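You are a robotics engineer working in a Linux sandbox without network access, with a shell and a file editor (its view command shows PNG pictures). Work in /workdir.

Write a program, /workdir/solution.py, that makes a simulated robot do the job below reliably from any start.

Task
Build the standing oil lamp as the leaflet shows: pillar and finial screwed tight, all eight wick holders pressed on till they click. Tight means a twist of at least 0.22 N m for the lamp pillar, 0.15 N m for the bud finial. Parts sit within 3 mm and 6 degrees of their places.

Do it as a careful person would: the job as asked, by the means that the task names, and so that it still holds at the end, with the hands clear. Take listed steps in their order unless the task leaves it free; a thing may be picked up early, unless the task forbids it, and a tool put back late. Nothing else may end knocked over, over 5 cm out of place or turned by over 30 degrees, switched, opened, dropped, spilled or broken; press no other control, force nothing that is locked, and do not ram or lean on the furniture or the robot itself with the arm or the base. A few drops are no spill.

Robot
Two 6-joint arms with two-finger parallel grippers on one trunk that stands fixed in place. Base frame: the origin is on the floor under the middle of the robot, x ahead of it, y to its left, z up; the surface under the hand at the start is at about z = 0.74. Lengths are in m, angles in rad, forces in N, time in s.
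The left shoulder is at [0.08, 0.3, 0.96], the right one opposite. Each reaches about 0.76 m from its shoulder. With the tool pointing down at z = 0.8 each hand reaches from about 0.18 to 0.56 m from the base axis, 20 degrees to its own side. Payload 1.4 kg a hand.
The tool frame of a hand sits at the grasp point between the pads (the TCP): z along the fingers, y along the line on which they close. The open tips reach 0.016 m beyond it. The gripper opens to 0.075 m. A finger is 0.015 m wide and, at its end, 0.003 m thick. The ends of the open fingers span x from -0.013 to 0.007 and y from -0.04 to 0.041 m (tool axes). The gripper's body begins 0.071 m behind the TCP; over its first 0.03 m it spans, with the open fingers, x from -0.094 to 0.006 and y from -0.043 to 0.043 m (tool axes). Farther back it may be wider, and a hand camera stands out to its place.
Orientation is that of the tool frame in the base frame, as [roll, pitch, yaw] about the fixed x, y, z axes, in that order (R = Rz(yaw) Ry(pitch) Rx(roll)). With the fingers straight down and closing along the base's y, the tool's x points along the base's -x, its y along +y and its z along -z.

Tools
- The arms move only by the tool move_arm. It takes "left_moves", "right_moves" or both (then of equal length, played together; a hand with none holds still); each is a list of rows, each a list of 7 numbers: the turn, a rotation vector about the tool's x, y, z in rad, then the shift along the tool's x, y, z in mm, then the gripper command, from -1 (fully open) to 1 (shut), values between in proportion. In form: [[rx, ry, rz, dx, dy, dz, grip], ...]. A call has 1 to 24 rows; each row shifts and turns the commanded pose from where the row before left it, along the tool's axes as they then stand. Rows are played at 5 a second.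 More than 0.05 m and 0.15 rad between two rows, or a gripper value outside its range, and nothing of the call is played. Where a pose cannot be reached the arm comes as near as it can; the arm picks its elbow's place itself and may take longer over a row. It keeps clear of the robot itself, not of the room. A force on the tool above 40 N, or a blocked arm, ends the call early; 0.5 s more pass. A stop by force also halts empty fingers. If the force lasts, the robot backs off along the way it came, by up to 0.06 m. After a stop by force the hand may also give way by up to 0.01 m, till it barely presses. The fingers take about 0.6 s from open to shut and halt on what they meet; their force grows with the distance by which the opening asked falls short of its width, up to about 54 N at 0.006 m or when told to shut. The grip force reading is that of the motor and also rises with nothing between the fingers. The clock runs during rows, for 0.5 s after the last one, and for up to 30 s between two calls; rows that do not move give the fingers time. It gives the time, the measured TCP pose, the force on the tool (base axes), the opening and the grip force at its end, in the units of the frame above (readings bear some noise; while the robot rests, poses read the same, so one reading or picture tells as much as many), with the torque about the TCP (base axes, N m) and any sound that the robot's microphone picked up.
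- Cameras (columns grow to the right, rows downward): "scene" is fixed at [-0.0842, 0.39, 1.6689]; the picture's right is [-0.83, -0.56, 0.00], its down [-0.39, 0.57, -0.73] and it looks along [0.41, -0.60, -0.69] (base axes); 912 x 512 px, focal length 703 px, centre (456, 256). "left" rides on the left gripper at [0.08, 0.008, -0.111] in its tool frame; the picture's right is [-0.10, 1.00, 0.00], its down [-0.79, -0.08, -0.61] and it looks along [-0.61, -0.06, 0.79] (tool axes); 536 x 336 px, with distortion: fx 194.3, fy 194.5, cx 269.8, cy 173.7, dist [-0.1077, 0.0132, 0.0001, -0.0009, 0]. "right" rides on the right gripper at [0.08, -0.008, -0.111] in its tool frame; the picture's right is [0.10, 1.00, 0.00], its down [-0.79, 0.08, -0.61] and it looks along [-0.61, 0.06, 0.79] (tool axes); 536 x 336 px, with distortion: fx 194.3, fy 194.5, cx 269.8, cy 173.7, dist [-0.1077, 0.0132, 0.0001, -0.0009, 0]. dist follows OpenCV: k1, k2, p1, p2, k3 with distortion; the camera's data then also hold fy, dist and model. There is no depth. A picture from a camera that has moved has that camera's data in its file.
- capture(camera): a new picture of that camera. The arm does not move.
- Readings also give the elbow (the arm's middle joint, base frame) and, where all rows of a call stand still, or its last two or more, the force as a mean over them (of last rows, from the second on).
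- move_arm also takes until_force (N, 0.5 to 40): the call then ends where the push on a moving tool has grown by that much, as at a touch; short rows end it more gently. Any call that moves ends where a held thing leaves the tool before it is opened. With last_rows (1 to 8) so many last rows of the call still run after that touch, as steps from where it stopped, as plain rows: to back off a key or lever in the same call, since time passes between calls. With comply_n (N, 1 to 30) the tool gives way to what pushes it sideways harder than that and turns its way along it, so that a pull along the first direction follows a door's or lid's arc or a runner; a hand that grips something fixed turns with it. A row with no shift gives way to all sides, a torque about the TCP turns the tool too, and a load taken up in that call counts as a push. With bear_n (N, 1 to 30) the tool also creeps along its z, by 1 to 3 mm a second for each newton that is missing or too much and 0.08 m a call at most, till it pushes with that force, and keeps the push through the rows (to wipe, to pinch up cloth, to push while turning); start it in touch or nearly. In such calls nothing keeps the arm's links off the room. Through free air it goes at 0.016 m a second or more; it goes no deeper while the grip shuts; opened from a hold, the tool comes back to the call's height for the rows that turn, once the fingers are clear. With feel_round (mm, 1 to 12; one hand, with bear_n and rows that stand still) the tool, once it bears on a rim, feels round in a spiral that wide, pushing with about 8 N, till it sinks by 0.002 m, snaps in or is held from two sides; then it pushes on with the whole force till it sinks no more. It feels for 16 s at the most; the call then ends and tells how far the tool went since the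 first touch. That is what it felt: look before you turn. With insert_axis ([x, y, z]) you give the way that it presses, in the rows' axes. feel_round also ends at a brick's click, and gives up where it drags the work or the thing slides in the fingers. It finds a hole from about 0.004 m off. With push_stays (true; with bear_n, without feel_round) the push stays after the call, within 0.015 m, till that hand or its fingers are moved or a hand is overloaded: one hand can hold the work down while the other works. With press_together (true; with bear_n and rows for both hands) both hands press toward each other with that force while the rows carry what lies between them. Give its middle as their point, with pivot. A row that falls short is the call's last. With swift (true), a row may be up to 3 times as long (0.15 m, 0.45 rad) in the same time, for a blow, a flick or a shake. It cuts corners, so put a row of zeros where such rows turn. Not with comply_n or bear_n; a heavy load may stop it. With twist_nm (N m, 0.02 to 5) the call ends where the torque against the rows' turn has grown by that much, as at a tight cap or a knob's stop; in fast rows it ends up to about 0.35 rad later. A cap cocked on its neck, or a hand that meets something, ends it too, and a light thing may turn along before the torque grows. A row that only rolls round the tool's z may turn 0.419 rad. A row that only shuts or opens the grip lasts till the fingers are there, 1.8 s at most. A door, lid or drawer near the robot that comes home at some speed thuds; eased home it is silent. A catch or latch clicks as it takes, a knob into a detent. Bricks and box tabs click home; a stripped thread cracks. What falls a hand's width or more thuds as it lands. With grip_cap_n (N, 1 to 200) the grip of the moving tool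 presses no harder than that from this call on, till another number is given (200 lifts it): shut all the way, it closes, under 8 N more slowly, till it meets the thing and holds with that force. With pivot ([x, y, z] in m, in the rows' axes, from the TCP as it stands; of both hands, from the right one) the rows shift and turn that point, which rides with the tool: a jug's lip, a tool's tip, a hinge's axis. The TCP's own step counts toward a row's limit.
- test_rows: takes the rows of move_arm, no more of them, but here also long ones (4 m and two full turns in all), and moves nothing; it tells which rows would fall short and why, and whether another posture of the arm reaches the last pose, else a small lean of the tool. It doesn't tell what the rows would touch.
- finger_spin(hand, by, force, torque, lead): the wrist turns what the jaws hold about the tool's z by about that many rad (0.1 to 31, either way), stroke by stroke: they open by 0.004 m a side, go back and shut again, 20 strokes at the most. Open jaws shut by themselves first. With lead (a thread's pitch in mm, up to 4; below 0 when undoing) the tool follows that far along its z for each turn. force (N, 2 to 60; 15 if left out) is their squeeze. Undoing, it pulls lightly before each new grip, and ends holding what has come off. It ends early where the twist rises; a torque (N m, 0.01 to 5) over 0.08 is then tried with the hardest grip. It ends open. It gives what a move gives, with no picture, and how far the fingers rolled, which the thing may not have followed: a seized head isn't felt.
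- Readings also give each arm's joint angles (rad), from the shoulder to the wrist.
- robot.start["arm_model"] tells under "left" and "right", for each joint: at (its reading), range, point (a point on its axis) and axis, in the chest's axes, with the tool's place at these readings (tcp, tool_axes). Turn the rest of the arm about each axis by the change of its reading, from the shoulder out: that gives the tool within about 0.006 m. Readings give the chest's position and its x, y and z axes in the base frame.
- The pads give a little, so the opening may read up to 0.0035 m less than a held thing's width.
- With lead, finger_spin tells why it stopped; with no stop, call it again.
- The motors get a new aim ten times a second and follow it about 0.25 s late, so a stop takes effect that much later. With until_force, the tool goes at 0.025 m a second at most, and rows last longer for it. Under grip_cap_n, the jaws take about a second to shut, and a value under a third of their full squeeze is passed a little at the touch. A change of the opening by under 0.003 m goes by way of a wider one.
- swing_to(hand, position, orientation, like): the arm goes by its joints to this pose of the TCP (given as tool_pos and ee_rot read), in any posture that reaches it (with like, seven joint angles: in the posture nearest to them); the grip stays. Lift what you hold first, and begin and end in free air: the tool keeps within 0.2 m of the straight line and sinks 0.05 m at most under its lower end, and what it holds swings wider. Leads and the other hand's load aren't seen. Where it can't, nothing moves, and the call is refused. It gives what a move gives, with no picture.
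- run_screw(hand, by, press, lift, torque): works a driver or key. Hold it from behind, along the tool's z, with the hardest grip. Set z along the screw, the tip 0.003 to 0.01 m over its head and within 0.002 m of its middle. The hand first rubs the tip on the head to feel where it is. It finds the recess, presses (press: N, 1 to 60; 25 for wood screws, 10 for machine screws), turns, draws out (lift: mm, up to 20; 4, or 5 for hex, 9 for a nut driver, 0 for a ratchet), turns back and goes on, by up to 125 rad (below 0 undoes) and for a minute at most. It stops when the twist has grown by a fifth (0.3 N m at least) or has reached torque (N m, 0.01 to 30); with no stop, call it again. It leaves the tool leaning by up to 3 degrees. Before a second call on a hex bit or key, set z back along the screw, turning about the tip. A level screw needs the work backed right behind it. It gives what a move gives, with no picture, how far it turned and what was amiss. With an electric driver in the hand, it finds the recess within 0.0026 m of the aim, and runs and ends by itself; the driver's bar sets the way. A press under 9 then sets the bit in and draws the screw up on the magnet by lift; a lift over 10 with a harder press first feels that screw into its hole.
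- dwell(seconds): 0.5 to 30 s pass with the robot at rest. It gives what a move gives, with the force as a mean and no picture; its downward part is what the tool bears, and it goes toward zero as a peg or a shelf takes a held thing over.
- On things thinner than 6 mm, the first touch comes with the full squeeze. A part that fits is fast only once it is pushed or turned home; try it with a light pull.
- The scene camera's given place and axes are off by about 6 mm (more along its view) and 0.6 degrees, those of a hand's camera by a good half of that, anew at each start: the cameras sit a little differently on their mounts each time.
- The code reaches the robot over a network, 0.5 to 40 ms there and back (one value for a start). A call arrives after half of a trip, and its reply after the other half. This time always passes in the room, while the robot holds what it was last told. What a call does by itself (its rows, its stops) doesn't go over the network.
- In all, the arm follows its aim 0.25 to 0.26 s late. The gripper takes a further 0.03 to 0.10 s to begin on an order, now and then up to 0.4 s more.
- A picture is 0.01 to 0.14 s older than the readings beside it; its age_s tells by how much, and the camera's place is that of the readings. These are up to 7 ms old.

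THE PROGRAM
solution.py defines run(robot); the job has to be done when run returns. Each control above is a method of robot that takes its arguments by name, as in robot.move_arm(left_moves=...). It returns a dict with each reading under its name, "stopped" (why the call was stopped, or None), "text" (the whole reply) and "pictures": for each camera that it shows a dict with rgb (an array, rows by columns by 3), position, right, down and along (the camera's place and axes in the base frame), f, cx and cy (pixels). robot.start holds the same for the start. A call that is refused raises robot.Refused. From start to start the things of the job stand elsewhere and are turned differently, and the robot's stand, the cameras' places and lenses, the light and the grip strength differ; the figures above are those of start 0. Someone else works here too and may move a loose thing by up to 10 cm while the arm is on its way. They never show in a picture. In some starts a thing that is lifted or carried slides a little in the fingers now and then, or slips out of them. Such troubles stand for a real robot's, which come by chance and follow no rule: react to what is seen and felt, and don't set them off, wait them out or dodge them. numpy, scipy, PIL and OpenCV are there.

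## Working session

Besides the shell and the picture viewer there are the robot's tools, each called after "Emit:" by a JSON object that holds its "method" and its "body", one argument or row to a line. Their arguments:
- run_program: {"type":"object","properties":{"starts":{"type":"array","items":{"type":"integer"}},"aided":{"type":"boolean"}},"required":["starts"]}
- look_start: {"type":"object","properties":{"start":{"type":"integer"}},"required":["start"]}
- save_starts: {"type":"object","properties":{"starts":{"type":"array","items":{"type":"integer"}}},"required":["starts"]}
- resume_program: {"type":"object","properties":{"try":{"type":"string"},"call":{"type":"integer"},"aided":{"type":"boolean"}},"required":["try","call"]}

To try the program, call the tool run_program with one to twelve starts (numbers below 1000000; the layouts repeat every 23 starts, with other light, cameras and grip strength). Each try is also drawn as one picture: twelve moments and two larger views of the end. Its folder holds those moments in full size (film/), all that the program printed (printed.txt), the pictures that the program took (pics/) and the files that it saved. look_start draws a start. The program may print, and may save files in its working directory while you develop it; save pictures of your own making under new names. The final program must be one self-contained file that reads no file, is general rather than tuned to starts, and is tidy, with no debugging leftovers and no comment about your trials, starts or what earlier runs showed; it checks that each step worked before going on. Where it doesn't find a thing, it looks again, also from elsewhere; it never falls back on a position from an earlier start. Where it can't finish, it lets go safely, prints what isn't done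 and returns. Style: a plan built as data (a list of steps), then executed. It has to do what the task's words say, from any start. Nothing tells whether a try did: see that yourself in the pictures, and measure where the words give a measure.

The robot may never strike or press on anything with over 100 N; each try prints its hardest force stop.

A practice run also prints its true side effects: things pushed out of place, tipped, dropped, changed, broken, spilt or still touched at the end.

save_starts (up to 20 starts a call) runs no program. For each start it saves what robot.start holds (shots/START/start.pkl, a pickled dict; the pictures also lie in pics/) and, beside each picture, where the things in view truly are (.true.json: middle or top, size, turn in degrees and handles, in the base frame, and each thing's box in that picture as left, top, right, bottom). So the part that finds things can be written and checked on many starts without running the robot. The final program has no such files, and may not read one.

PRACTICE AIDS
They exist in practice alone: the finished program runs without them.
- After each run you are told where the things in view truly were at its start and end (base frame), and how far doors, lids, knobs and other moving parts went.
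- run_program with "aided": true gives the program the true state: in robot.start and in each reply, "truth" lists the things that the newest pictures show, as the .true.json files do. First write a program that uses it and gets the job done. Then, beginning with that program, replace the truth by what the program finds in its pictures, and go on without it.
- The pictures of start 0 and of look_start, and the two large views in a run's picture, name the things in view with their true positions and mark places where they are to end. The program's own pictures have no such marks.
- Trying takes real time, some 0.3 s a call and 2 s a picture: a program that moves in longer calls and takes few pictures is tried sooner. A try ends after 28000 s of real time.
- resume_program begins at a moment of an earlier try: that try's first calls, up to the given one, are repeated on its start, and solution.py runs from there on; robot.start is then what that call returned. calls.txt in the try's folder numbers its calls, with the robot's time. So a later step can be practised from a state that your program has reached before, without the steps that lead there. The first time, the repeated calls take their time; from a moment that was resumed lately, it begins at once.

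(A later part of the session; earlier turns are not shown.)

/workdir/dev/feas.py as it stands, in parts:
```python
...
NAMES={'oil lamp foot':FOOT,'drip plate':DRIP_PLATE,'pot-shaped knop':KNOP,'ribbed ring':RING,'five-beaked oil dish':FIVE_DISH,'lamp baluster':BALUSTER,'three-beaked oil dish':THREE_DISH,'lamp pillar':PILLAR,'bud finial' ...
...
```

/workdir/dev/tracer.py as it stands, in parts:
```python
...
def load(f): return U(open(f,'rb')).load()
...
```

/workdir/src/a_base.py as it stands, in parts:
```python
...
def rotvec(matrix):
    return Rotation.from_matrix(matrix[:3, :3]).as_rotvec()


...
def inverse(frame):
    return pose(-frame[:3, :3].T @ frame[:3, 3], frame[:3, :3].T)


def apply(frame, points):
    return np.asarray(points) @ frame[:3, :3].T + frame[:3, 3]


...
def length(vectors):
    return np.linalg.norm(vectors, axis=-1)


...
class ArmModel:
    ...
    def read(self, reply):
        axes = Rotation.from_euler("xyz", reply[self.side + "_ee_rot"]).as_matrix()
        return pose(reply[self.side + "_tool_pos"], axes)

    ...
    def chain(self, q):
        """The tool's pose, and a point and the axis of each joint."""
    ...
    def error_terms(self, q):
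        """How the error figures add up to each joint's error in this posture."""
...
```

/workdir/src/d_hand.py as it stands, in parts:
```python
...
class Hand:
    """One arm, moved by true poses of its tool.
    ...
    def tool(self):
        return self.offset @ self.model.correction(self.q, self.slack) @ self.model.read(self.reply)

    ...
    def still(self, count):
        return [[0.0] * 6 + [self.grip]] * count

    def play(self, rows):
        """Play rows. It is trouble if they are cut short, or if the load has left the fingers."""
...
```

```bash
cd /workdir; sed -n 260,480p src/a_base.py
```

```text
def blur(image, sigma):
    return cv2.GaussianBlur(image, (0, 0), sigma)


def grown(mask, pixels):
    """A mask widened by so many pixels, or narrowed if that is negative."""
    disc = cv2.getStructuringElement(cv2.MORPH_ELLIPSE, (2 * abs(pixels) + 1,) * 2)
    return (cv2.dilate if pixels > 0 else cv2.erode)(np.uint8(mask), disc) > 0


def sample(image, pixels, outside=0.0):
    """Bilinear values of an image at an array of pixels."""
    flat = np.asarray(pixels, np.float32).reshape(-1, 2)
    padded = np.zeros((len(flat) // 512 + 1, 512, 2), np.float32)
    padded.reshape(-1, 2)[:len(flat)] = flat
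    values = cv2.remap(image, padded, None, cv2.INTER_LINEAR, borderValue=(outside,) * 4)
    return values.reshape(-1, *image.shape[2:])[:len(flat)].reshape(np.shape(pixels)[:-1] + image.shape[2:])


class View:
    """A picture with its camera's pose. Its pixels are sorted into table, warm (brass, wood) and pale (paper)."""

    def __init__(self, picture, arm=None, reply=None):
        self.rgb = np.asarray(picture["rgb"]).astype(np.float32)
        self.focal = np.array([picture["f"], picture.get("fy", picture["f"])])
        self.centre = np.array([picture["cx"], picture["cy"]], float)
        self.dist = np.array(picture.get("dist", np.zeros(5)), float)
        self.given = self.camera = camera_pose(picture)
        self.arm, self.slack = arm, np.zeros(6)
        if arm:
            self.q, self.gap = arm.angles(reply), reply[arm.side + "_finger_gap"]
            self.place()
        red, green, blue = np.moveaxis(np.log(blur(self.rgb, 0.8) + 6), 2, 0)
        teal = (green - red > 0.15) & (blue - red > 0.1) & (green - blue > -0.12)
        hue, light = np.median([(blue - red)[teal], green[teal]], 1) if teal.sum() > 200 else (0.35, 4.9)
        self.table = (blue - red > 0.45 * hue) & (green - red > 0.12) & (green - blue > -0.12)
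        self.warm = (green - blue > 0.2) & ~self.table
        self.pale = (green > light + 0.2) & ~self.warm & ~self.table

    def place(self):
        """Put the camera where the arm's model says that it was."""
        arm = self.arm
        self.tool = arm.correction(self.q, self.slack) @ self.given @ inverse(arm.mount)
        self.camera = self.tool @ arm.camera_in_tool()

    @property
    def eye(self):
        return self.camera[:3, 3]

    def project(self, points):
        local = (points - self.eye) @ self.camera[:3, :3]
        x, y = np.moveaxis(local[..., :2] / np.maximum(local[..., 2:], 1e-4), -1, 0)
        k1, k2, p1, p2, _ = self.dist
        r2 = np.minimum(x * x + y * y, 6.0)
        scale = 1 + r2 * (k1 + k2 * r2)
        bent = [x * scale + 2 * p1 * x * y + p2 * (r2 + 2 * x * x), y * scale + p1 * (r2 + 2 * y * y) + 2 * p2 * x * y]
        return np.clip(np.stack(bent, -1) * self.focal + self.centre, -9e3, 9e3)

    def region(self, corners):
        """The pixels within a flat polygon in space."""
        rim = np.linspace(corners, np.roll(corners, -1, 0), 60, axis=1).reshape(-1, 3)
        local = apply(inverse(self.camera), rim)
        local[:, 2] = np.maximum(local[:, 2], length(local[:, :2]) / 2.4)
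        mask = np.zeros(self.table.shape, np.uint8)
        return cv2.fillPoly(mask, [np.int32(self.project(apply(self.camera, local)) * 16)], 1, shift=4) > 0

    def inside(self, pixels, border=2):
        rows, columns = self.rgb.shape[:2]
        return np.all((pixels > border) & (pixels < np.array([columns, rows]) - 1 - border), -1)


# ---------------------------------------------------------------- the table's grain as a reference

class TableMap:
    """A mosaic of the table top's grain. Matching pictures by it calibrates the arms and places each picture."""

    CELL, ORIGIN, SHAPE = 1.25 * MM, np.array([-0.05, -1.0]), (800, 1400)
    HALF_PATCH, STRIDE = 18, 24

    def __init__(self):
        self.total = np.zeros(self.SHAPE, np.float32)
        self.weight = np.zeros(self.SHAPE, np.float32)

    @classmethod
    def points(cls, cells):
        xy = cls.ORIGIN + np.asarray(cells) * cls.CELL
        return np.concatenate([xy, np.full(xy.shape[:-1] + (1,), TABLE_Z)], -1)

    @classmethod
    def grain(cls, view):
        """The view's band-passed table grain seen from straight above, and the weight of each cell."""
        coarse = cls.points(np.moveaxis(np.mgrid[1.5:cls.SHAPE[0]:4, 1.5:cls.SHAPE[1]:4], 0, -1))
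        pixels = cv2.resize(view.project(coarse).astype(np.float32), cls.SHAPE[::-1])
        distance = length(coarse - view.eye)
        sharp = np.clip(1.25 - distance ** 1.5 / np.sqrt(view.eye[2] - TABLE_Z) / view.focal[0] / (3.2 * MM), 0, 1)
        clear = cv2.erode(view.table.astype(np.uint8), np.ones((7, 7)), borderValue=0).astype(np.float32)
        weight = (cv2.remap(clear, pixels, None, cv2.INTER_LINEAR) > 0.99) * cv2.resize(
            sharp.astype(np.float32), cls.SHAPE[::-1])
        mask = (weight > 0).astype(np.float32)
        shade = cv2.remap(blur(np.log(view.rgb.sum(2) + 9), 0.5), pixels, None, cv2.INTER_LINEAR) * mask
        fine, broad = (blur(shade, sigma) / (blur(mask, sigma) + 1e-6) for sigma in (1.0, 3.2))
        return np.clip(fine - broad, -0.015, 0.015) * mask, weight

    @classmethod
    def match(cls, first, second, reach):
        """Table points in the first grain picture, the same in the second, and how sure each pair is."""
        (a, mask_a), (b, mask_b) = [np.float32([image, weight > 0]) for image, weight in (first, second)]
        half, steps = cls.HALF_PATCH, int(np.ceil(reach / cls.CELL)) + 1
        edge = half + steps
        cover = cv2.blur(mask_a * mask_b, (2 * half + 1,) * 2)[edge:-edge:cls.STRIDE, edge:-edge:cls.STRIDE]
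        found = []
        for i, j in np.argwhere(cover > 0.4) * cls.STRIDE + edge:
            patch = np.s_[i - half:i + half + 1, j - half:j + half + 1]
            window = np.s_[i - edge:i + edge + 1, j - edge:j + edge + 1]
            cross, own, other, area = (cv2.matchTemplate(big, small, cv2.TM_CCORR) for big, small in (
                (b[window], a[patch]), (mask_b[window], a[patch] ** 2),
                (b[window] ** 2, mask_a[patch]), (mask_b[window], mask_a[patch])))
            score = cross / np.sqrt(np.maximum(own * other, 1e-10)) * (area > 0.25 * a[patch].size)
            sure = score * np.sqrt(np.maximum(area, 0) / a[patch].size)
            u, v = np.unravel_index(sure.argmax(), sure.shape)
            if sure[u, v] < 0.33 or not (0 < u < 2 * steps and 0 < v < 2 * steps):
                continue
            fine = [np.clip((low - high) / (2 * min(low + high - 2 * top, -1e-6)), -1, 1)
                    for low, top, high in (score[u - 1:u + 2, v], score[u, v - 1:v + 2])]
            middle = np.argwhere(mask_a[patch] * mask_b[patch] > 0).mean(0) + (i - half, j - half)
            found.append([*middle, *(middle + (u - steps, v - steps) + fine), sure[u, v]])
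        found = np.array(found).reshape(-1, 5)
        return cls.points(found[:, :2]), cls.points(found[:, 2:4]), found[:, 4]

    @staticmethod
    def ground(view, local):
        """Where rays (as points in the camera's frame) meet the table, and how that moves with the camera's twist."""
        rays = local @ view.camera[:3, :3].T
        points = view.eye + rays * ((TABLE_Z - view.eye[2]) / rays[:, 2:])
        slide = np.zeros((len(rays), 2, 3))
        slide[:, 0, 0] = slide[:, 1, 1] = 1
        slide[:, :, 2] = -rays[:, :2] / rays[:, 2:]
        return points[:, :2], np.concatenate([np.cross(points[:, None], slide), slide], 2)

    def calibrate(self, views, reaches=(0.04, 0.025, 0.01, 0.004, 0.003)):
        """Fit the arms' errors so that all views agree on the grain. Returns how many matches agree."""
        for reach in reaches:
            agreeing = self._adjust(views, self._link(views, reach), reach)
        self.total[:], self.weight[:] = 0, 0
        for view in views:
            self.add(self.grain(view))
        return agreeing

    def _link(self, views, reach):
        grains = [(np.float16(image), weight > 0) for image, weight in map(self.grain, views)]
        seen, links = [mask[::8, ::8] for _, mask in grains], []
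        for i, view in enumerate(views):
            shared = [np.sum(seen[i] & seen[j]) for j in range(i)]
            for j in set(np.argsort(shared)[-4:]) | set(range(max(i - 2, 0), i)):
                a, b, sure = self.match(grains[i], grains[j], reach)
                if len(sure) >= 4:
                    links.append((i, j, apply(inverse(view.camera), a), apply(inverse(views[j].camera), b), sure))
        return links

    def _adjust(self, views, links, reach):
        arms = list({view.arm.side: view.arm for view in views}.values())
        count = len(ArmModel.PRIOR)
        spread = np.r_[np.tile(ArmModel.SPREAD, len(arms)), np.tile(ArmModel.JITTER, len(views))]
        agreeing = 0
        for scale in np.geomspace(reach / 2, max(reach / 16, 0.5 * MM), 10):
            twists = np.zeros((len(views), 6, len(spread)))
            for i, view in enumerate(views):
                first, own = count * arms.index(view.arm), count * len(arms) + 6 * i
                twists[i, :, first:first + count], twists[i, :, own:own + 6] = view.arm.twists(view.q, view.camera)
            offset = np.concatenate([arm.errors - arm.PRIOR for arm in arms] + [view.slack for view in views])
            normal, pull, agreeing = np.diag(spread ** -2), offset / spread ** 2, 0
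            for i, j, a, b, sure in links:
                (here, move_a), (there, move_b) = self.ground(views[i], a), self.ground(views[j], b)
                miss = length(here - there)
                weight = np.repeat(sure ** 2 / (1 + (miss / scale) ** 2) ** 2 / (1.5 * scale) ** 2, 2)
                move, both = np.concatenate([move_a, -move_b], 2).reshape(-1, 12), np.vstack([twists[i], twists[j]])
                normal += both.T @ ((move.T * weight) @ move) @ both
                pull += both.T @ ((move.T * weight) @ (here - there).ravel())
                agreeing += np.sum(miss < MM)
            step = -np.linalg.solve(normal, pull)
            for k, arm in enumerate(arms):
                arm.errors = arm.errors + step[count * k:count * (k + 1)]
            for view, change in zip(views, step[count * len(arms):].reshape(-1, 6)):
                view.slack = view.slack + change
                view.place()
        return agreeing

    def add(self, grain):
        self.total += grain[0] * grain[1] ** 2
        self.weight += grain[1] ** 2

    def register(self, view):
        """Correct a hand camera's pose by the mosaic, and add the picture to it. True if they matched."""
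        mosaic = (self.total / (self.weight + 1e-6), self.weight)
        a, b, sure = self.match(self.grain(view), mosaic, 5 * MM)
        local, spread, miss = apply(inverse(view.camera), a), 1.5 * ArmModel.JITTER, np.zeros(0)
        for scale in np.geomspace(3 * MM, 0.5 * MM, 8) if len(sure) >= 6 else ():
            here, move = self.ground(view, local)
            miss = length(here - b[:, :2])
            weight = np.repeat(sure ** 2 / (1 + (miss / scale) ** 2) ** 2 / scale ** 2, 2)
            move = move.reshape(-1, 6) @ view.arm.twists(view.q, view.camera)[1]
            view.slack = view.slack - np.linalg.solve(
                (move.T * weight) @ move + np.diag(spread ** -2),
                (move.T * weight) @ (here - b[:, :2]).ravel() + view.slack / spread ** 2)
            view.place()
        view.matches = int(np.sum(miss < MM))
        if view.matches < 6:
            view.slack = np.zeros(6)
            view.place()
            return False
        self.add(self.grain(view))
        return True
```

```bash
cd /workdir; awk '$1>=733 && $1<=769' runs/024_start7/log.txt | grep -E "  fit |look\(" | cut -c1-150; grep -E "^ *(767|769|770)[ :]" runs/024_start7/calls.txt | cut -c1-600; cd /workdir; OMP_NUM_THREADS=1 python3 dev/ovs.py 024_start7 wick 0.04 733 738 745 768 2>&1 | tail -1
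```

```text
 734 1300   look(L) -> v734 m22 slack[-0.4  0.2  0.7  0.7  1.5 -0.6]
 734 1300   fit wick h@[250.1 122.6 769.3]/-0 1 [v734] share 0.59 d [-0.   0.3 -0.3] r [ 0. -0. -0.]
 734 1300   fit wick h@[250.2 123.  769.1]/-0 1 [v734] share 0.60 d [ 0.   0.1 -0.2] r [ 1.1 -0.6 -0. ]
 738 1318  look(L) -> v738 m69 slack[ 1.6 -0.2  0.4  1.9 -0.8 -2.5]
 738 1318  fit wick h@[560.3 189.2 901.4]/132 1 [v738] share 0.48 d [ 0.  -0.5 -8. ] r [ 0. -0. -0.]
 738 1318  fit wick h@[559.3 188.8 902.1]/132 1 [v738] share 0.46 d [ 0.  -0.3  0. ] r [-0.3  1.2  0. ]
 738 1318  fit foot@[514.8 183.2 740. ]/0 6 [v738] share 0.70 d [ 1.7  0.5 -0. ] r [-0.  0.  0.]
 738 1318  fit five-b@[515.1 183.2 883.4]/84 1 [v738] share 0.82 d [ 0.3 -0.  -0.6] r [-0.   0.   0.3]
 745 1327  look(L) -> v745 m0 slack[0. 0. 0. 0. 0. 0.]
 745 1327  fit wick h@[556.1 193.  909. ]/132 1 [v745] share 0.39 d [ 0.1 -0.2  0.1] r [ 0. -0. -0.]
 745 1327  fit wick h@[556.3 192.9 909.1]/132 1 [v745] share 0.37 d [ 0.1 -0.1  0.1] r [ 0.1 -0.6 -0. ]
 745 1327  fit foot@[516.2 184.3 740. ]/0 6 [v745] share 0.72 d [1.4 1.1 0. ] r [-0.  0.  0.]
 745 1327  fit five-b@[516.2 184.3 884.4]/85 1 [v745] share 0.80 d [ 0.  -0.   0.4] r [-0.   0.   0.4]
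 768 1352  look(L) -> v768 m77 slack[ 0.3 -0.3  0.1  1.3 -0.5 -1. ]
 768 1352  fit wick h@[560.2 192.7 914.9]/132 1 [v768] share 0.37 d [-0.   0.1  4. ] r [-0.  0. -0.]
 768 1352  fit wick h@[565.  193.9 914.9]/131 1 [v768] share 0.53 d [1.  0.5 0.3] r [  2.8 -13.2   0. ]
 768 1352  fit foot@[513.8 183.  740. ]/0 6 [v768] share 0.53 d [-2.5 -1.4 -0. ] r [-0.  0.  0.]
 768 1353  fit five-b@[513.4 182.4 883.6]/89 1 [v768] share 0.84 d [-0.3 -0.6 -0.4] r [-0.   0.   4.1]
767 1126.4 s move_arm
769 1128.0 s move_arm
770 1131.3 s move_arm
FileNotFoundError: [Errno 2] No such file or directory: '/workdir/runs/024_start7/ov/733.pkl'
```

```bash
cd /workdir; OMP_NUM_THREADS=1 python3 dev/ovs.py 024_start7 wick 0.035 734 738 745 768 2>&1 | tail -1; cat dev/rel.py | head -40
```

```text
import sys,glob; sys.path.insert(0,'/workdir/dev')
from tracer import *
from feas import NAMES
for run in sys.argv[1:]:
  for n in sorted(int(f.split('/')[-1][:-4]) for f in glob.glob(f'runs/{run}/ov/*.pkl')):
    v,before,after,truth=load(f'runs/{run}/ov/{n}.pkl'); s,f,h=after[-1]
    if h is None or abs(inverse(v.tool)@f-h).max()>.004 or not truth: continue
    foot=[F for S,F,_ in after if S is FOOT][0][:3,3]
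    if length((f[:3,3]-foot)[:2])>.06: continue
    tf=[t for t in truth if t["name"] in NAMES and NAMES[t['name']] in(FOOT,DRIP_PLATE,KNOP,PILLAR,RING) and t['foot_top_z'][0]<.85 and length(np.array(t['centre'][:2])-foot[:2])<.04 and NAMES[t['name']] is not s]
    th=[t for t in truth if NAMES.get(t["name"]) is s]
    if not tf or not th or s.beaks: continue
    c=np.mean([t['centre'][:2] for t in tf],0); mine=apply(f,UP*s.height/2)-foot
    t=min(th,key=lambda t:length(np.array(t['centre'])-np.r_[c,.74]-mine)); true=np.array(t['centre'])-np.r_[c,.74]
    ray=unit(f[:3,3]-v.eye); out=unit(ray*(1,1,0)); e=(mine-true)*1e3
    print(run[:3],n,s.name[:5],'err',e,'out %.1f across %.1f'%(e@out,e@np.cross(UP,out)),'ray %.0f'%(np.arccos(-ray[2])/DEG),'tilt true',t['tilt'],'mine %.1f'%(np.arccos(min(1,f[2,2]))/DEG))
```

View /workdir/view/t.png

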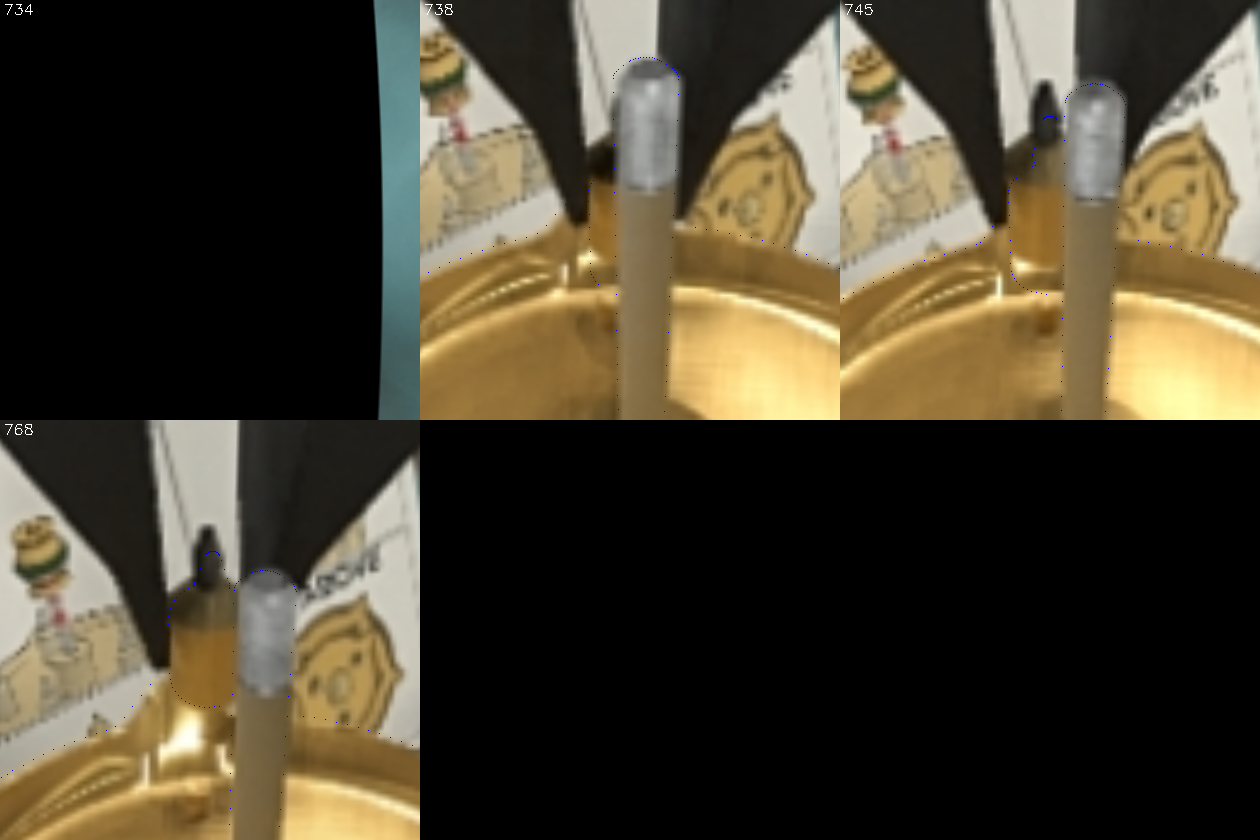

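```bash
cd /workdir; cat > dev/slides.py <<'E'
import sys,glob; sys.path.insert(0,'/workdir/dev')
from tracer import *
from feas import NAMES
tot=0
for run in sys.argv[1:]:
  last=None
  for n in sorted(int(f.split('/')[-1][:-4]) for f in glob.glob(f'runs/{run}/ov/*.pkl')):
    v,before,after,truth=load(f'runs/{run}/ov/{n}.pkl'); s,f,h=after[-1]
    if h is None or abs(inverse(v.tool)@f-h).max()>.004 or not truth: last=None; continue
    th=[t for t in truth if NAMES.get(t["name"]) is s]
    if not th: continue
    c=apply(f,UP*s.height/2)
    t=min(th,key=lambda t:length(np.array(t['centre'])-c))
    if length(np.array(t['centre'])-c)>.04: continue
    tz=(t['centre'][2]-v.tool[2,3])*1e3; mz=(c[2]-v.tool[2,3])*1e3; mt=np.arccos(min(1,abs(f[2,2])))/DEG
    cur=(n,s,tz,mz,t['tilt'],mt); tot+=1
    if last and last[1] is s and n-last[0]<40:
        if abs(tz-last[2])>2.5 or abs(mz-last[3])>2.5 or abs(mt-t['tilt'])>4 or t['tilt']>4: print(run[4:],n,s.name[:5],'dz true %.1f mine %.1f | err z %.1f| tilt true %.1f mine %.1f'%(tz-last[2],mz-last[3],mz-tz,t['tilt'],mt))
    elif abs(mz-tz)>3.5 or abs(mt-t['tilt'])>4: print(run[4:],n,s.name[:5],'FIRST err z %.1f| tilt true %.1f mine %.1f'%(mz-tz,t['tilt'],mt))
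    last=cur
print(tot)
E
OMP_NUM_THREADS=1 python3 dev/slides.py 024_start1 024_start2 024_start4 024_start7 024_start9 024_start13 024_start19 2>&1 | cut -c1-110 | head -120
```

```text
start1 84 drip  dz true 1.0 mine -0.3 | err z 0.3| tilt true 5.0 mine 4.5
start1 154 knop dz true 1.2 mine -0.5 | err z -2.0| tilt true 5.0 mine 2.6
start1 567 five- dz true 4.6 mine -0.1 | err z -2.0| tilt true 5.0 mine 5.6
start1 575 five- dz true -2.9 mine 0.6 | err z 1.4| tilt true 0.0 mine 0.5
start1 1110 three FIRST err z 5.7| tilt true 2.0 mine 2.8
start1 1114 three dz true -1.2 mine -8.0 | err z -1.2| tilt true 5.0 mine 3.0
start1 1248 three dz true 1.8 mine -1.8 | err z -3.7| tilt true 8.0 mine 5.4
start1 2641 wick  dz true 0.5 mine 0.2 | err z -2.3| tilt true 5.0 mine 0.9
start2 574 wick  FIRST err z -3.0| tilt true 0.0 mine 11.4
start2 577 wick  dz true 1.1 mine -0.2 | err z -4.3| tilt true 12.0 mine 0.8
start2 583 wick  dz true -0.6 mine -0.0 | err z -3.7| tilt true 11.0 mine 0.4
start2 604 wick  dz true 0.2 mine -0.0 | err z -4.0| tilt true 10.0 mine 0.8
start2 649 wick  FIRST err z -4.2| tilt true 11.0 mine 0.2
start2 704 wick  FIRST err z -4.3| tilt true 11.0 mine 0.1
start2 758 wick  FIRST err z -3.5| tilt true 11.0 mine 0.2
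start2 812 wick  FIRST err z -3.4| tilt true 11.0 mine 0.2
start2 1196 wick  dz true 4.8 mine 5.0 | err z -0.5| tilt true 11.0 mine 10.9
start4 604 wick  FIRST err z -2.0| tilt true 0.0 mine 4.1
start4 607 wick  dz true 1.4 mine -0.0 | err z -3.4| tilt true 5.0 mine 1.6
start4 655 wick  dz true 2.6 mine -0.1 | err z -2.8| tilt true 1.0 mine 1.4
start4 660 wick  dz true -0.9 mine 3.3 | err z 1.4| tilt true 2.0 mine 0.7
start7 275 pilla dz true -0.0 mine -0.5 | err z 1.5| tilt true 6.0 mine 4.0
start7 285 pilla dz true -2.0 mine -0.3 | err z 1.7| tilt true 6.0 mine 3.4
start7 374 pilla dz true -1.2 mine -2.7 | err z -1.6| tilt true 3.0 mine 1.4
start7 589 five- FIRST err z 28.4| tilt true 0.0 mine 0.5
start7 917 wick  dz true -0.4 mine -1.0 | err z -0.4| tilt true 6.0 mine 6.6
start9 90 drip  dz true 3.2 mine 0.2 | err z -0.8| tilt true 0.0 mine 0.4
start9 623 five- dz true 2.9 mine 0.2 | err z -0.3| tilt true 1.0 mine 0.3
start9 748 wick  dz true 3.1 mine -0.4 | err z -2.2| tilt true 1.0 mine 1.1
start9 1126 three FIRST err z 14.4| tilt true 0.0 mine 0.8
start9 1208 three dz true -2.7 mine -0.6 | err z 1.0| tilt true 8.0 mine 1.0
start13 798 wick  dz true 3.0 mine 0.4 | err z -2.4| tilt true 0.0 mine 1.0
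start13 845 wick  dz true 3.8 mine 0.3 | err z -2.4| tilt true 2.0 mine 0.8
start13 1155 balus dz true -2.8 mine 0.1 | err z 1.3| tilt true 2.0 mine 0.4
start13 1229 three dz true -3.4 mine 0.6 | err z -0.1| tilt true 1.0 mine 0.7
start19 636 wick  dz true -3.0 mine 0.1 | err z 3.0| tilt true 2.0 mine 1.7
start19 699 wick  dz true 3.1 mine 0.7 | err z -2.3| tilt true 1.0 mine 18.1
start19 704 wick  dz true 1.2 mine 1.9 | err z -1.5| tilt true 17.0 mine 0.2
start19 724 wick  dz true -0.2 mine 0.1 | err z -1.2| tilt true 17.0 mine 0.2
start19 780 wick  FIRST err z -1.4| tilt true 18.0 mine 0.3
start19 848 wick  FIRST err z -0.7| tilt true 17.0 mine 0.2
start19 899 wick  FIRST err z -0.7| tilt true 17.0 mine 0.4
start19 965 wick  FIRST err z -0.3| tilt true 17.0 mine 0.4
start19 1045 wick  FIRST err z 0.9| tilt true 15.0 mine 2.5
start19 1568 three FIRST err z -4.1| tilt true 3.0 mine 2.9
314
```

```bash
cd /workdir; g(){ echo "## $1 $2"; awk -v a=$(($2-$3)) -v b=$2 '$1>=a && $1<=b' runs/024_start$1/log.txt | grep -vE "travel\(|settle" | cut -c1-150 | tail -$4; }; g 7 282 10 9; g 7 969 6 7; g 13 172 50 22; g 19 2040 5 6; g 9 876 6 4;  g 13 1021 6 4
```

```text
## 7 282
 275  471  look_at_lamp(L) -> v275 off [-0.  -0.2  0. ]
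 282  478   look(L) -> v282 m7 slack[ 0.1  0.1  0.1  0.2 -0.1 -0.2]
 282  478   fit pillar@[515.3 182.  869. ]/24 1 [v282] share 0.67 d [-0.   0.   0.1] r [-0.1 -0.1  0. ]
 282  478   fit pillar@[516.  182.1 868.9]/24 1 [v282] share 0.66 d [ 0.   0.  -0.1] r [ 0.  -0.6  0. ]
 282  478   fit foot@[514.6 182.6 740. ]/0 4 [v282] share 0.00 d [0. 0. 0.] r [ 0.  0. -0.]
 282  478 TROUBLE the lamp is not where it was
 282  478 let_go()
 282  484  put_down(L T[260.  600.  739.8]/t0)
 282  484   approach(L T[260.  600.  769.8]/t0)
## 7 969
 965 1634 release(L)
 967 1637 check_seat(L wick h@[555.9 195.2 888. ]/72)
 969 1640   look(L) -> v969 m0 slack[0. 0. 0. 0. 0. 0.]
 969 1640   fit foot@[513.4 182.5 740. ]/0 7 [v969] share 0.18 d [ 0.6  0.4 -0. ] r [ 0.  0. -0.]
 969 1640   fit five-b@[513.  183.1 884. ]/77 2 [v969] share 0.23 d [-0.4  0.6 -0. ] r [  0.    0.  -11.6]
 969 1640 TROUBLE the lamp is not where it was
 969 1640 let_go()
## 13 172
 124  315  look(R) -> v124 m0 slack[0. 0. 0. 0. 0. 0.]
 124  316  fit drip p@[535.   66.6 857.1]/24 1 [v124] share 0.50 d [-0.1  0.1 -0.2] r [ 0.1 -0.1  0. ]
 124  316  fit drip p@[535.   66.7 857. ]/24 1 [v124] share 0.51 d [-0.   0.  -0.1] r [ 0.1 -0.1  0. ]
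 124  316  fit foot@[549.5  79.6 740. ]/0 1 [v124] share 0.85 d [1.8 4.8 0. ] r [ 0. -0.  0.]
 124  316  fit foot@[549.5  79.6 740.2]/0 1 [v124] share 0.86 d [ 0.  -0.1  0.2] r [ 0.  0. -0.]
 124  316 look_at_lamp(R) -> v124 off [-0.   0.1 -0.2]
 132  322  look(R) -> v132 m32 slack[-1.1 -0.6 -0.   1.2  1.   0.1]
 132  323  fit drip p@[550.5  78.9 866.2]/24 1 [v132] share 0.46 d [ 0.  -0.1 -0.1] r [ 0.   0.1 -0. ]
 132  323  fit drip p@[550.5  79.  866.3]/24 1 [v132] share 0.46 d [0.  0.  0.1] r [ 0.2 -0.2  0. ]
 132  323  fit foot@[546.8  75.2 740. ]/0 1 [v132] share 0.88 d [-2.7 -4.4 -0. ] r [0. 0. 0.]
 132  323  fit foot@[546.7  75.3 739.9]/0 1 [v132] share 0.88 d [-0.  -0.  -0.1] r [0. 0. 0.]
 132  323 look_at_lamp(R) -> v132 off [0.  0.  0.1]
 168  350  press(3) -> None [548.9  78.2 803.6] F[0.1, 2.0, 1.7]
 168  350 lower(T[542.9  72.5 794.3]/t45 0.085) -> -0.0002658 miss [-0.   0.   0.3  0.8 -0.3  0.3] F[0.1, 2.0, 1.7] 
 168  350 release(R)
 170  352 check_seat(R drip p@[546.8  75.2 772. ]/24)
 172  353   look(R) -> v172 m0 slack[0. 0. 0. 0. 0. 0.]
 172  353   fit foot@[545.9  74.9 740. ]/0 2 [v172] share 0.19 d [-0.9 -0.3 -0. ] r [ 0.  0. -0.]
 172  353 TROUBLE the lamp is not where it was
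 172  353 let_go()
## 19 2040
2040 3167  look(R) -> v2040 m0 slack[0. 0. 0. 0. 0. 0.]
2040 3167  fit foot@[466.4  36.9 740. ]/-0 17 [v2040] share 0.18 d [-0.1  0.4  0. ] r [ 0. -0. -0.]
2040 3167  fit five-b@[466.1  36.5 884.1]/71 6 [v2040] share 0.18 d [-0.2 -0.4  0.1] r [ 0. -0. 11.]
2040 3168  fit three-@[466.5  36.6 940. ]/103 4 [v2040] share 0.19 d [ 0.1 -0.3 -0. ] r [-0.   0.  -0.2]
2040 3168 TROUBLE the lamp is not where it was
2040 3168 let_go()
## 9 876
 876 1459   look(L) -> v876 m38 slack[ 0.1  0.1 -0.1 -0.1  0.2 -1. ]
 876 1459   fit wick h@[385.4 -64.  740.1]/-0 1 [v874 v876] share 0.78 d [-0.1 -2.   0.1] r [ 0.  0. -0.]
 876 1459 TROUBLE things are not where they were
 876 1459 let_go()
## 13 1021
1021 1687   look(L) -> v1021 m59 slack[ 0.3 -0.1  0.5  0.5 -1.2  1. ]
1021 1687   fit wick h@[320.1  60.  740. ]/36 1 [v1019 v1021] share 0.21 d [ 0.8 -0.8 -0. ] r [0. 0. 0.]
1021 1687 TROUBLE things are not where they were
1021 1687 let_go()
```

```bash
cd /workdir; cat > dev/four.py <<'E'
import sys,cv2,numpy as np
ims=[]
for a in sys.argv[1:]:
    r,n=a.split(':'); im=cv2.resize(cv2.imread('/workdir/runs/%s/ov/%s.jpg'%(r,n)),None,fx=.66,fy=.66,interpolation=cv2.INTER_AREA); cv2.putText(im,a,(3,14),0,.5,(0,0,255)); ims.append(im)
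if len(ims)%2: ims.append(0*ims[0])
cv2.imwrite('/workdir/view/t.png',np.vstack([np.hstack(ims[i:i+2]) for i in range(0,len(ims),2)]))
E
python3 dev/four.py 024_start7:282 024_start7:969 024_start13:172 024_start19:2040 024_start15:196 024_start15:198
```

```text
(no output)
```

View /workdir/view/t.png

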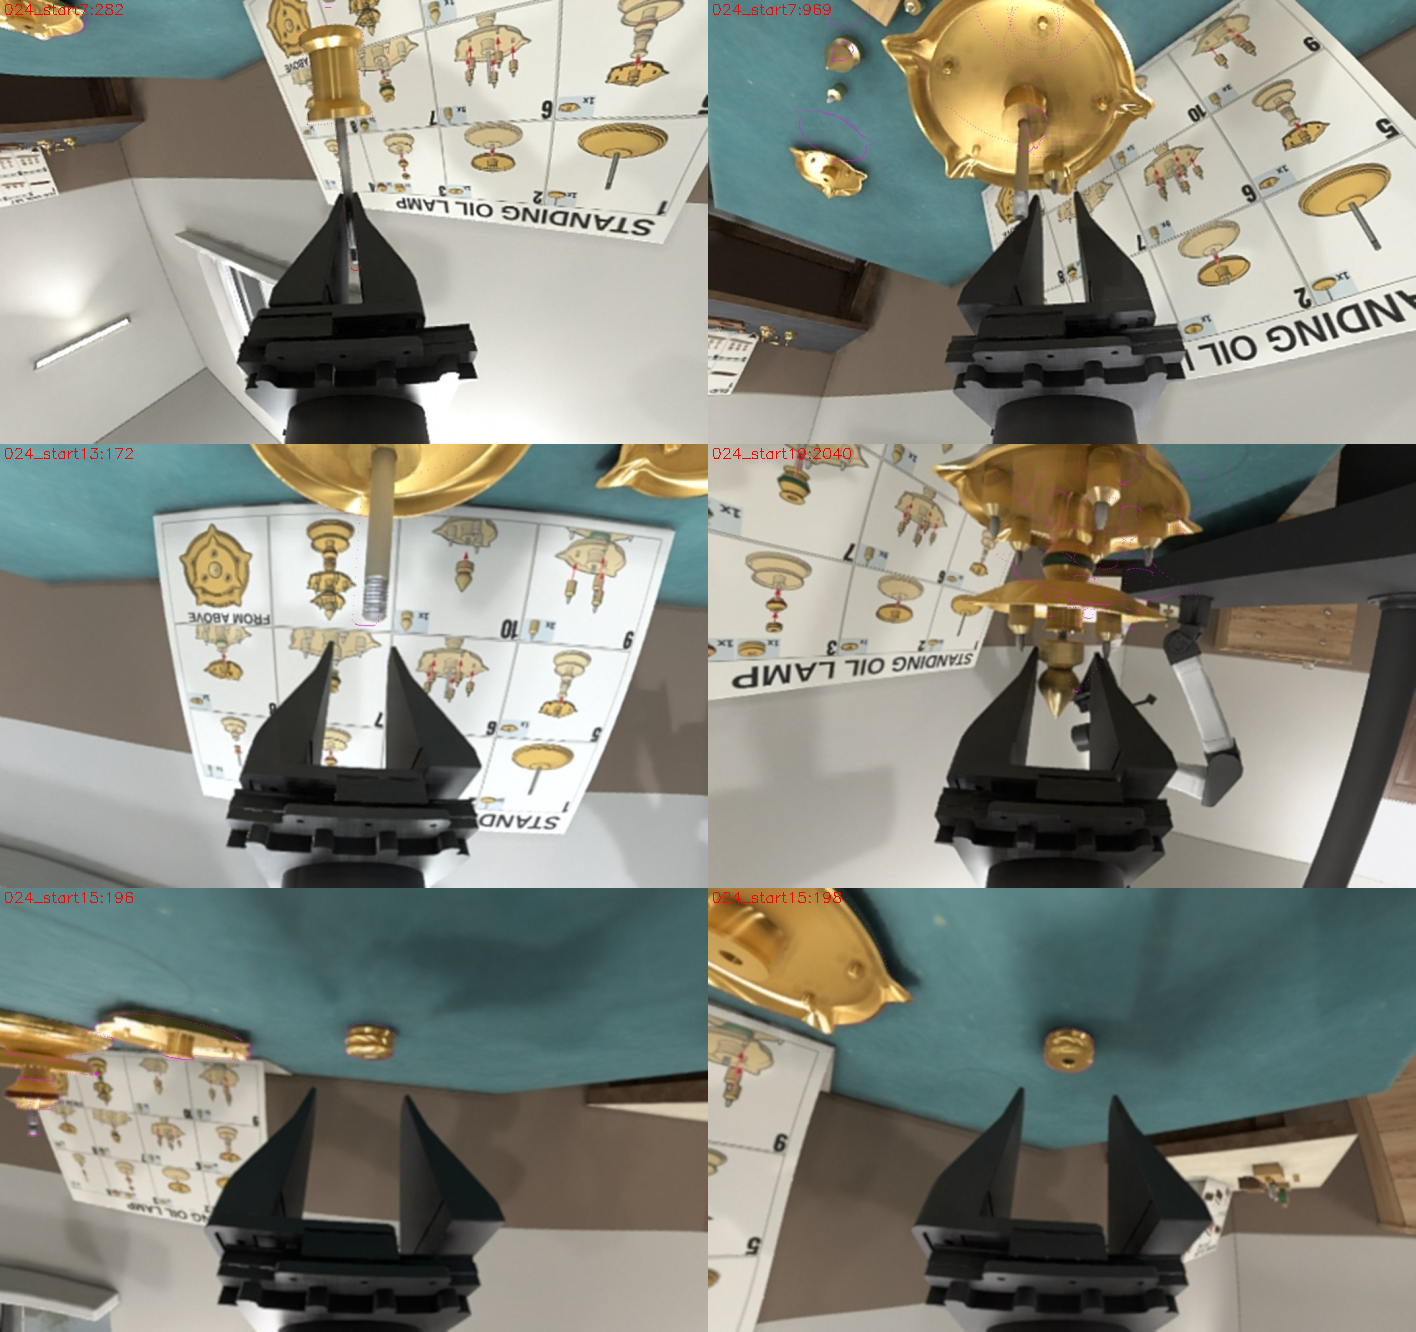

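```bash
cd /workdir; cat > /tmp/a.py <<'E'
import sys,glob,json; sys.path.insert(0,'/workdir/dev')
from tracer import *
for run,n in (('024_start7',969),('024_start7',768),('024_start13',172),('024_start19',2040),('024_start15',198)):
    v,before,after,truth=load(f'runs/{run}/ov/{n}.pkl')
    a=v.given@inverse(v.arm.mount); b=v.arm.chain(v.q)[0]
    print(run,n,(a-b)[:3,3]*1e3,rotvec(a@inverse(b))/DEG,'q',v.q/DEG,'err terms',v.arm.error_terms(v.q)@v.arm.errors/DEG, v.arm.errors[12:18]/DEG)
E
OMP_NUM_THREADS=1 python3 /tmp/a.py; for x in "7 965 972" "13 168 175" "19 2036 2043"; do set -- $x; awk -v a=$2 -v b=$3 '$1>=a && $1<=b' runs/024_start$1/moves.txt | cut -c1-110; awk -v a=$2 -v b=$3 '$1>=a && $1<=b' runs/024_start$1/calls.txt | tr '\n' ';'; echo; done; ls runs/024_start7/pics | head -5; ls runs/024_start7/pics | wc -l
```

```text
024_start7 969 [-0.3  0.4 -0.9] [0.  0.2 0. ] q [14.5 55.8 22.7 78.2 99.4 26.1] err terms [-2.2  0.7  0.4  3.1 -0.9 -3.2] [0.1 0.1 0.4 0.5 0.1 0.1]
024_start7 768 [-0.1  0.2  0.8] [-0.1 -0.1  0.1] q [15.1 49.8 41.2 67.  99.  27. ] err terms [-2.2  0.7  0.4  3.1 -0.9 -3.2] [0.1 0.1 0.4 0.5 0.1 0.1]
024_start13 172 [ 0.2 -0.7 -1.8] [-0.   0.1 -0.1] q [37.8 68.7 35.2 23.6 91.1  4.6] err terms [ 0.3  0.3  2.   0.1  0.1 -2.8] [0.  0.1 0.3 0.5 0.1 0.1]
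024_start19 2040 [-0.6 -1.9 -1. ] [-0. -0. -0.] q [ 26.8  54.7  29.4  77.6  26.5 -76.3] err terms [-1.6  0.6  1.2  2.1  3.1 -0.1] [0.  0.1 0.4 0.5 0.1 0.1]
024_start15 198 [-1.   0.6  0.8] [0.  0.  0.2] q [41.2 39.7 94.8 12.3 89.3 -2.2] err terms [ 1.9  0.8  0.6 -0.9  0.   3. ] [0.  0.1 0.3 0.5 0.1 0.1]
965 l 3 [551.2 176.5 915.2] F [7.2, -1.7, 7.1] T [0.0, -0.07, 0.01] g12.8  snap
966 l 4 [554.2 178.5 919.3] F [-5.8, 1.1, -5.1] T [0.0, -0.05, 0.0] g12.8  
967 l 2 [553.7 178.2 919.7] F [-2.8, 1.6, -1.6] T [-0.01, -0.05, 0.0] g20.6  
968 l 7 [571.2 176.5 978.4] F [0.3, 0.0, -0.9] T [-0.09, -0.29, 0.0] g20.6  
970 l 2 [577.7 174.7 982.5] F [-3.3, 1.0, -1.9] T [-0.1, -0.34, -0.02] g30.7  
971 l 22 [ 177.8  455.5 1049.5] F [1.7, 0.4, 2.5] T [-0.03, 0.02, 0.03] g30.7  
972 l 2 [ 177.6  456.  1049.5] F [2.1, 1.0, 1.1] T [-0.02, 0.05, 0.03] g30.7  
965 1387.3 s move_arm;966 1388.7 s move_arm;967 1389.8 s move_arm;968 1392.0 s move_arm;969 1392.1 s capture;970 1393.7 s move_arm;971 1398.7 s move_arm;972 1399.7 s move_arm;
168 r 6 [548.9  78.2 803.6] F [0.1, 2.0, 1.7] T [-0.09, 0.04, 0.05] g24.6  
169 r 3 [548.9  80.4 806.3] F [-0.3, 0.7, -3.8] T [-0.02, 0.04, 0.03] g24.6  
170 r 2 [555.8  84.5 813.1] F [0.3, -0.7, -0.7] T [-0.06, -0.01, 0.0] g32.6  
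171 r 8 [598.7 118.6 873.6] F [-6.0, -4.8, 0.1] T [0.0, -0.02, 0.01] g32.6  
173 r 2 [595.8 116.8 867.1] F [3.9, 3.3, -0.4] T [0.02, 0.0, -0.03] g42.6  
174 r 24 [ 467.3 -405.7 1023.3] F [2.8, 0.0, 1.1] T [0.02, -0.01, -0.02] g42.6  
175 r 11 [ 185.7 -449.9 1018.2] F [0.5, -0.4, 1.3] T [-0.04, -0.02, 0.03] g42.6  
168 274.9 s move_arm;169 276.0 s move_arm;170 277.0 s move_arm;171 279.2 s move_arm;172 279.2 s capture;173 280.5 s move_arm;174 285.8 s move_arm;175 288.6 s move_arm;
2036 r 3 [ 450.3   62.3 1005.7] F [-1.7, -2.3, -2.1] T [0.04, 0.01, 0.06] g33.1  
2037 r 3 [ 449.2   62.4 1000.7] F [-0.6, -2.8, -0.3] T [0.03, 0.0, 0.01] g33.1  
2038 r 24 [ 456.8   49.5 1018.4] F [-2.5, -1.5, -0.6] T [0.02, 0.0, -0.02] g33.1  
2039 r 11 [ 467.4   51.1 1016.9] F [-0.9, 1.0, 0.5] T [0.03, -0.07, -0.03] g33.0  
2041 r 2 [ 463.6   47.  1008. ] F [3.7, 1.5, 0.2] T [0.04, -0.22, 0.02] g42.7  
2042 r 5 [ 472.     8.7 1025.5] F [2.6, 1.0, 0.2] T [-0.06, 0.01, 0.0] g42.7  
2043 r 24 [ 306.6 -417.8 1046.7] F [1.1, -1.1, 1.6] T [0.04, 0.0, 0.03] g42.7  
2036 2665.1 s move_arm;2037 2666.4 s move_arm;2038 2671.8 s move_arm;2039 2674.6 s move_arm;2040 2674.6 s capture;2041 2676.5 s move_arm;2042 2678.2 s move_arm;2043 2683.5 s move_arm;
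000_left.json
000_left.png
000_right.json
000_right.png
000_scene.json
674
```

```bash
cd /workdir; cat > solution.py <<'E'
import sys
sys.path.insert(0,'/workdir/src')
from d_hand import *
np.set_printoptions(precision=2,suppress=True,linewidth=200)
def run(robot):
    h=Hand(robot,'right'); home=h.model.read(robot.start)
    def show(tag):
        h.play(h.still(2)); r=h.model.read(h.reply); print(tag,(r-home)[:3,3]*1e3,rotvec(r@inverse(home))/DEG,flush=True)
    def raw(rows):
        h.reply=robot.move_arm(right_moves=rows)
        k=[k for k in h.reply if 'reach' in k or 'command' in k]
        if k or h.reply['stopped']: print('   ',h.reply['stopped'],[(x,h.reply[x]) for x in k], h.reply['text'][:0])
    for _ in range(15): raw([[0,0,0,0.04,0,0,-1]]*24)
    show('tiny shift 14.4')
    raw([[0,0,0,-14.4,0,0,-1]]); show('back')
    for _ in range(15): raw([[0,0,0.0004,0,0,0,-1]]*24)
    show('tiny turn 8.25')
    raw([[0,0,-0.144,0,0,0,-1]]); show('back')
    for k in range(3):
        for _ in range(20): raw([[0,0,0,10,0,0,-1]]*3); raw([[0,0,0,-30,0,0,-1]])
        show('asym')
    for k in range(3):
        for _ in range(20): raw([[0,0.1,0,0,0,0,-1]]*2); raw([[0,-0.02,0,0,0,0,-1]]*10)
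        show('asym turn')
    raw([[0,0,0,-20,0,0,-1]]*24); show('far')
    print(h.reply['text'][:300])
    raw([[0,0,0,20,0,0,-1]]*24); show('back from far')
    raw([[0,0,0,10,0,10,-1]]*16); show('trunk')
    raw([[0,0,0,-10,0,-10,-1]]*16); show('back from trunk')
E
```

```text
(no output)
```

Emit:
{"method": "run_program", "body": {
  "starts": [0],
  "aided": true
}}

```text
start 0: the program ran to its end; ended at 506 s after 290 calls; force stops 0; side effects: none; picture: runs/025_start0/film.png
truly, at the start (base frame, m): oil lamp foot middle [0.44, -0.35, 0.797], turned -81.0 degrees; drip plate middle [0.45, -0.505, 0.752], turned -90.0 degrees; pot-shaped knop middle [0.313, -0.215, 0.755], turned 178.0 degrees; ribbed ring middle [0.422, -0.014, 0.749], turned -72.0 degrees; five-beaked oil dish middle [0.428, -0.17, 0.752], turned -90.0 degrees; lamp baluster middle [0.548, -0.113, 0.756], turned -40.0 degrees; three-beaked oil dish middle [0.45, -0.67, 0.751], turned 86.0 degrees; lamp pillar middle [0.331, -0.573, 0.804], turned -10.0 degrees; bud finial middle [0.31, -0.681, 0.764], turned 163.0 degrees; wick holder middle [0.219, -0.263, 0.755], turned -85.0 degrees; wick holder middle [0.218, -0.563, 0.755], turned 172.0 degrees; wick holder middle [0.228, -0.158, 0.755], turned 114.0 degrees; wick holder middle [0.278, -0.638, 0.755], turned 111.0 degrees; wick holder middle [0.523, -0.165, 0.755], turned -111.0 degrees; wick holder middle [0.264, -0.117, 0.755], turned -75.0 degrees; wick holder middle [0.311, -0.167, 0.755], turned -170.0 degrees
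truly, at the end (base frame, m): oil lamp foot middle [0.44, -0.35, 0.797], turned -81.0 degrees; drip plate middle [0.45, -0.505, 0.752], turned -90.0 degrees; pot-shaped knop middle [0.313, -0.215, 0.755], turned 178.0 degrees; ribbed ring middle [0.422, -0.014, 0.749], turned -72.0 degrees; five-beaked oil dish middle [0.428, -0.17, 0.752], turned -90.0 degrees; lamp baluster middle [0.548, -0.113, 0.756], turned -40.0 degrees; three-beaked oil dish middle [0.45, -0.67, 0.751], turned 86.0 degrees; lamp pillar middle [0.331, -0.573, 0.804], turned -10.0 degrees; bud finial middle [0.31, -0.681, 0.764], turned 163.0 degrees; wick holder middle [0.219, -0.263, 0.755], turned -85.0 degrees; wick holder middle [0.218, -0.563, 0.755], turned 172.0 degrees; wick holder middle [0.228, -0.158, 0.755], turned 114.0 degrees; wick holder middle [0.278, -0.638, 0.755], turned 111.0 degrees; wick holder middle [0.523, -0.165, 0.755], turned -111.0 degrees; wick holder middle [0.264, -0.117, 0.755], turned -75.0 degrees; wick holder middle [0.311, -0.167, 0.755], turned -170.0 degrees
tiny shift 14.4 [ 0.1 -0.1  0. ] [0. 0. 0.]
back [12.6  0.   0.2] [0.05 0.29 0.52]
tiny turn 8.25 [14.6  0.1  0.1] [ 0.07  0.28 -6.66]
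back [15.6  0.  -0.1] [0.05 0.29 0.29]
asym [12.3 -1.   0.1] [0.05 0.17 1.55]
asym [11.1  0.2 -0.3] [-0.    0.17  1.49]
asym [12.   0.4  0.4] [-0.06  0.11  1.49]
    None [('right hand out of reach, approached as far as the arm can', 'row 2 (row 2: joint 4 at its end (1 is at the shoulder); short by 0.001 m and 0.052 rad)')] 
asym turn [13.  -0.5 -1.5] [-0.36 -3.1   0.79]
asym turn [12.8 -0.6 -0.3] [-0.29 -4.3   0.61]
asym turn [13.   0.2 -1. ] [-0.16 -4.99  0.62]
    None [('right hand out of reach, approached as far as the arm can', 'row 9 (row 9: joint 4 at its end (1 is at the shoulder); short by 0.019 m and 0.0 rad)')] 
far [175.8   6.8  16.2] [ 0.19 -6.01  1.61]
time_s: 498.1
left_tool_pos: [0.3087, 0.3017, 1.0066]
left_ee_rot: [3.135, 0.005, 3.133]
left_wrist_force: [-0.5, 0.3, 0.0]
left_mean force: [-0.07, 0.11, -0.02]
left_wrist_torque: [0.03, 0.0, 0.01]
left_finger_gap: 0.0749
left_grip_force: 0.1
left_joint angles: [0.0, 0.077, 0.0, 1.639, 1.421, 1.578
    None [('right hand out of reach, approached as far as the arm can', "row 16 (row 16: the arm would meet the robot's body; short by 0.02 m and 0.0 rad)")] 
back from far [-119.7   -4.4  -14.2] [-0.56 -5.8   0.65]
    None [('right hand out of reach, approached as far as the arm can', "row 1 (row 1: the arm would meet the robot's body; short by 0.014 m and 0.0 rad)")] 
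trunk [-119.8   -4.3  -14.3] [-0.56 -5.8   0.65]
    None [('right hand out of reach, approached as far as the arm can', 'row 2 (row 2: joint 4 at its end (1 is at the shoulder); short by 0.005 m and 0.0 rad)')] 
back from trunk [-104.5   -4.1    0.8] [-0.15 -5.91  1.59]
```

```bash
cd /workdir; cat > solution.py <<'E'
import sys
sys.path.insert(0,'/workdir/src')
from d_hand import *
np.set_printoptions(precision=2,suppress=True,linewidth=200)
def run(robot):
    h=Hand(robot,'right'); last=[h.model.read(robot.start)]
    def show(tag):
        h.play(h.still(2)); r=h.model.read(h.reply); print(tag,(r-last[0])[:3,3]*1e3,rotvec(r@inverse(last[0]))/DEG,flush=True); last[0]=r
    def raw(rows): h.reply=robot.move_arm(right_moves=rows)
    raw([[0,0,0,0,10,0,-1]]); show('pre')
    for step,n in ((.14,8),(.06,16),(.44,3),(1.04,2)):
        for _ in range(n): raw([[0,0,0,0,step,0,-1]]*24)
        show('step %.2f total %.1f'%(step,step*24*n))
    for _ in range(16): raw([[0,0,0,0,2,0,-1]]+[[0,0,0,0,.04,0,-1]]*23)
    show('mixed 32 or 46.7')
    for _ in range(16): raw([[0,0,.002,0,.04,0,-1],[0,0,-.002,0,.04,0,-1]]*12)
    show('with turns 0 or 15.4')
    raw([[0,0,0.05,0,0,0,-1]]); show('pre')
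    for step,n in ((.00014,30),(.00044,12),(.0014,6)):
        for _ in range(n): raw([[0,0,step,0,0,0,-1]]*24)
        show('turn %.5f total %.1f'%(step,step*24*n/DEG))
E
```

```text
(no output)
```

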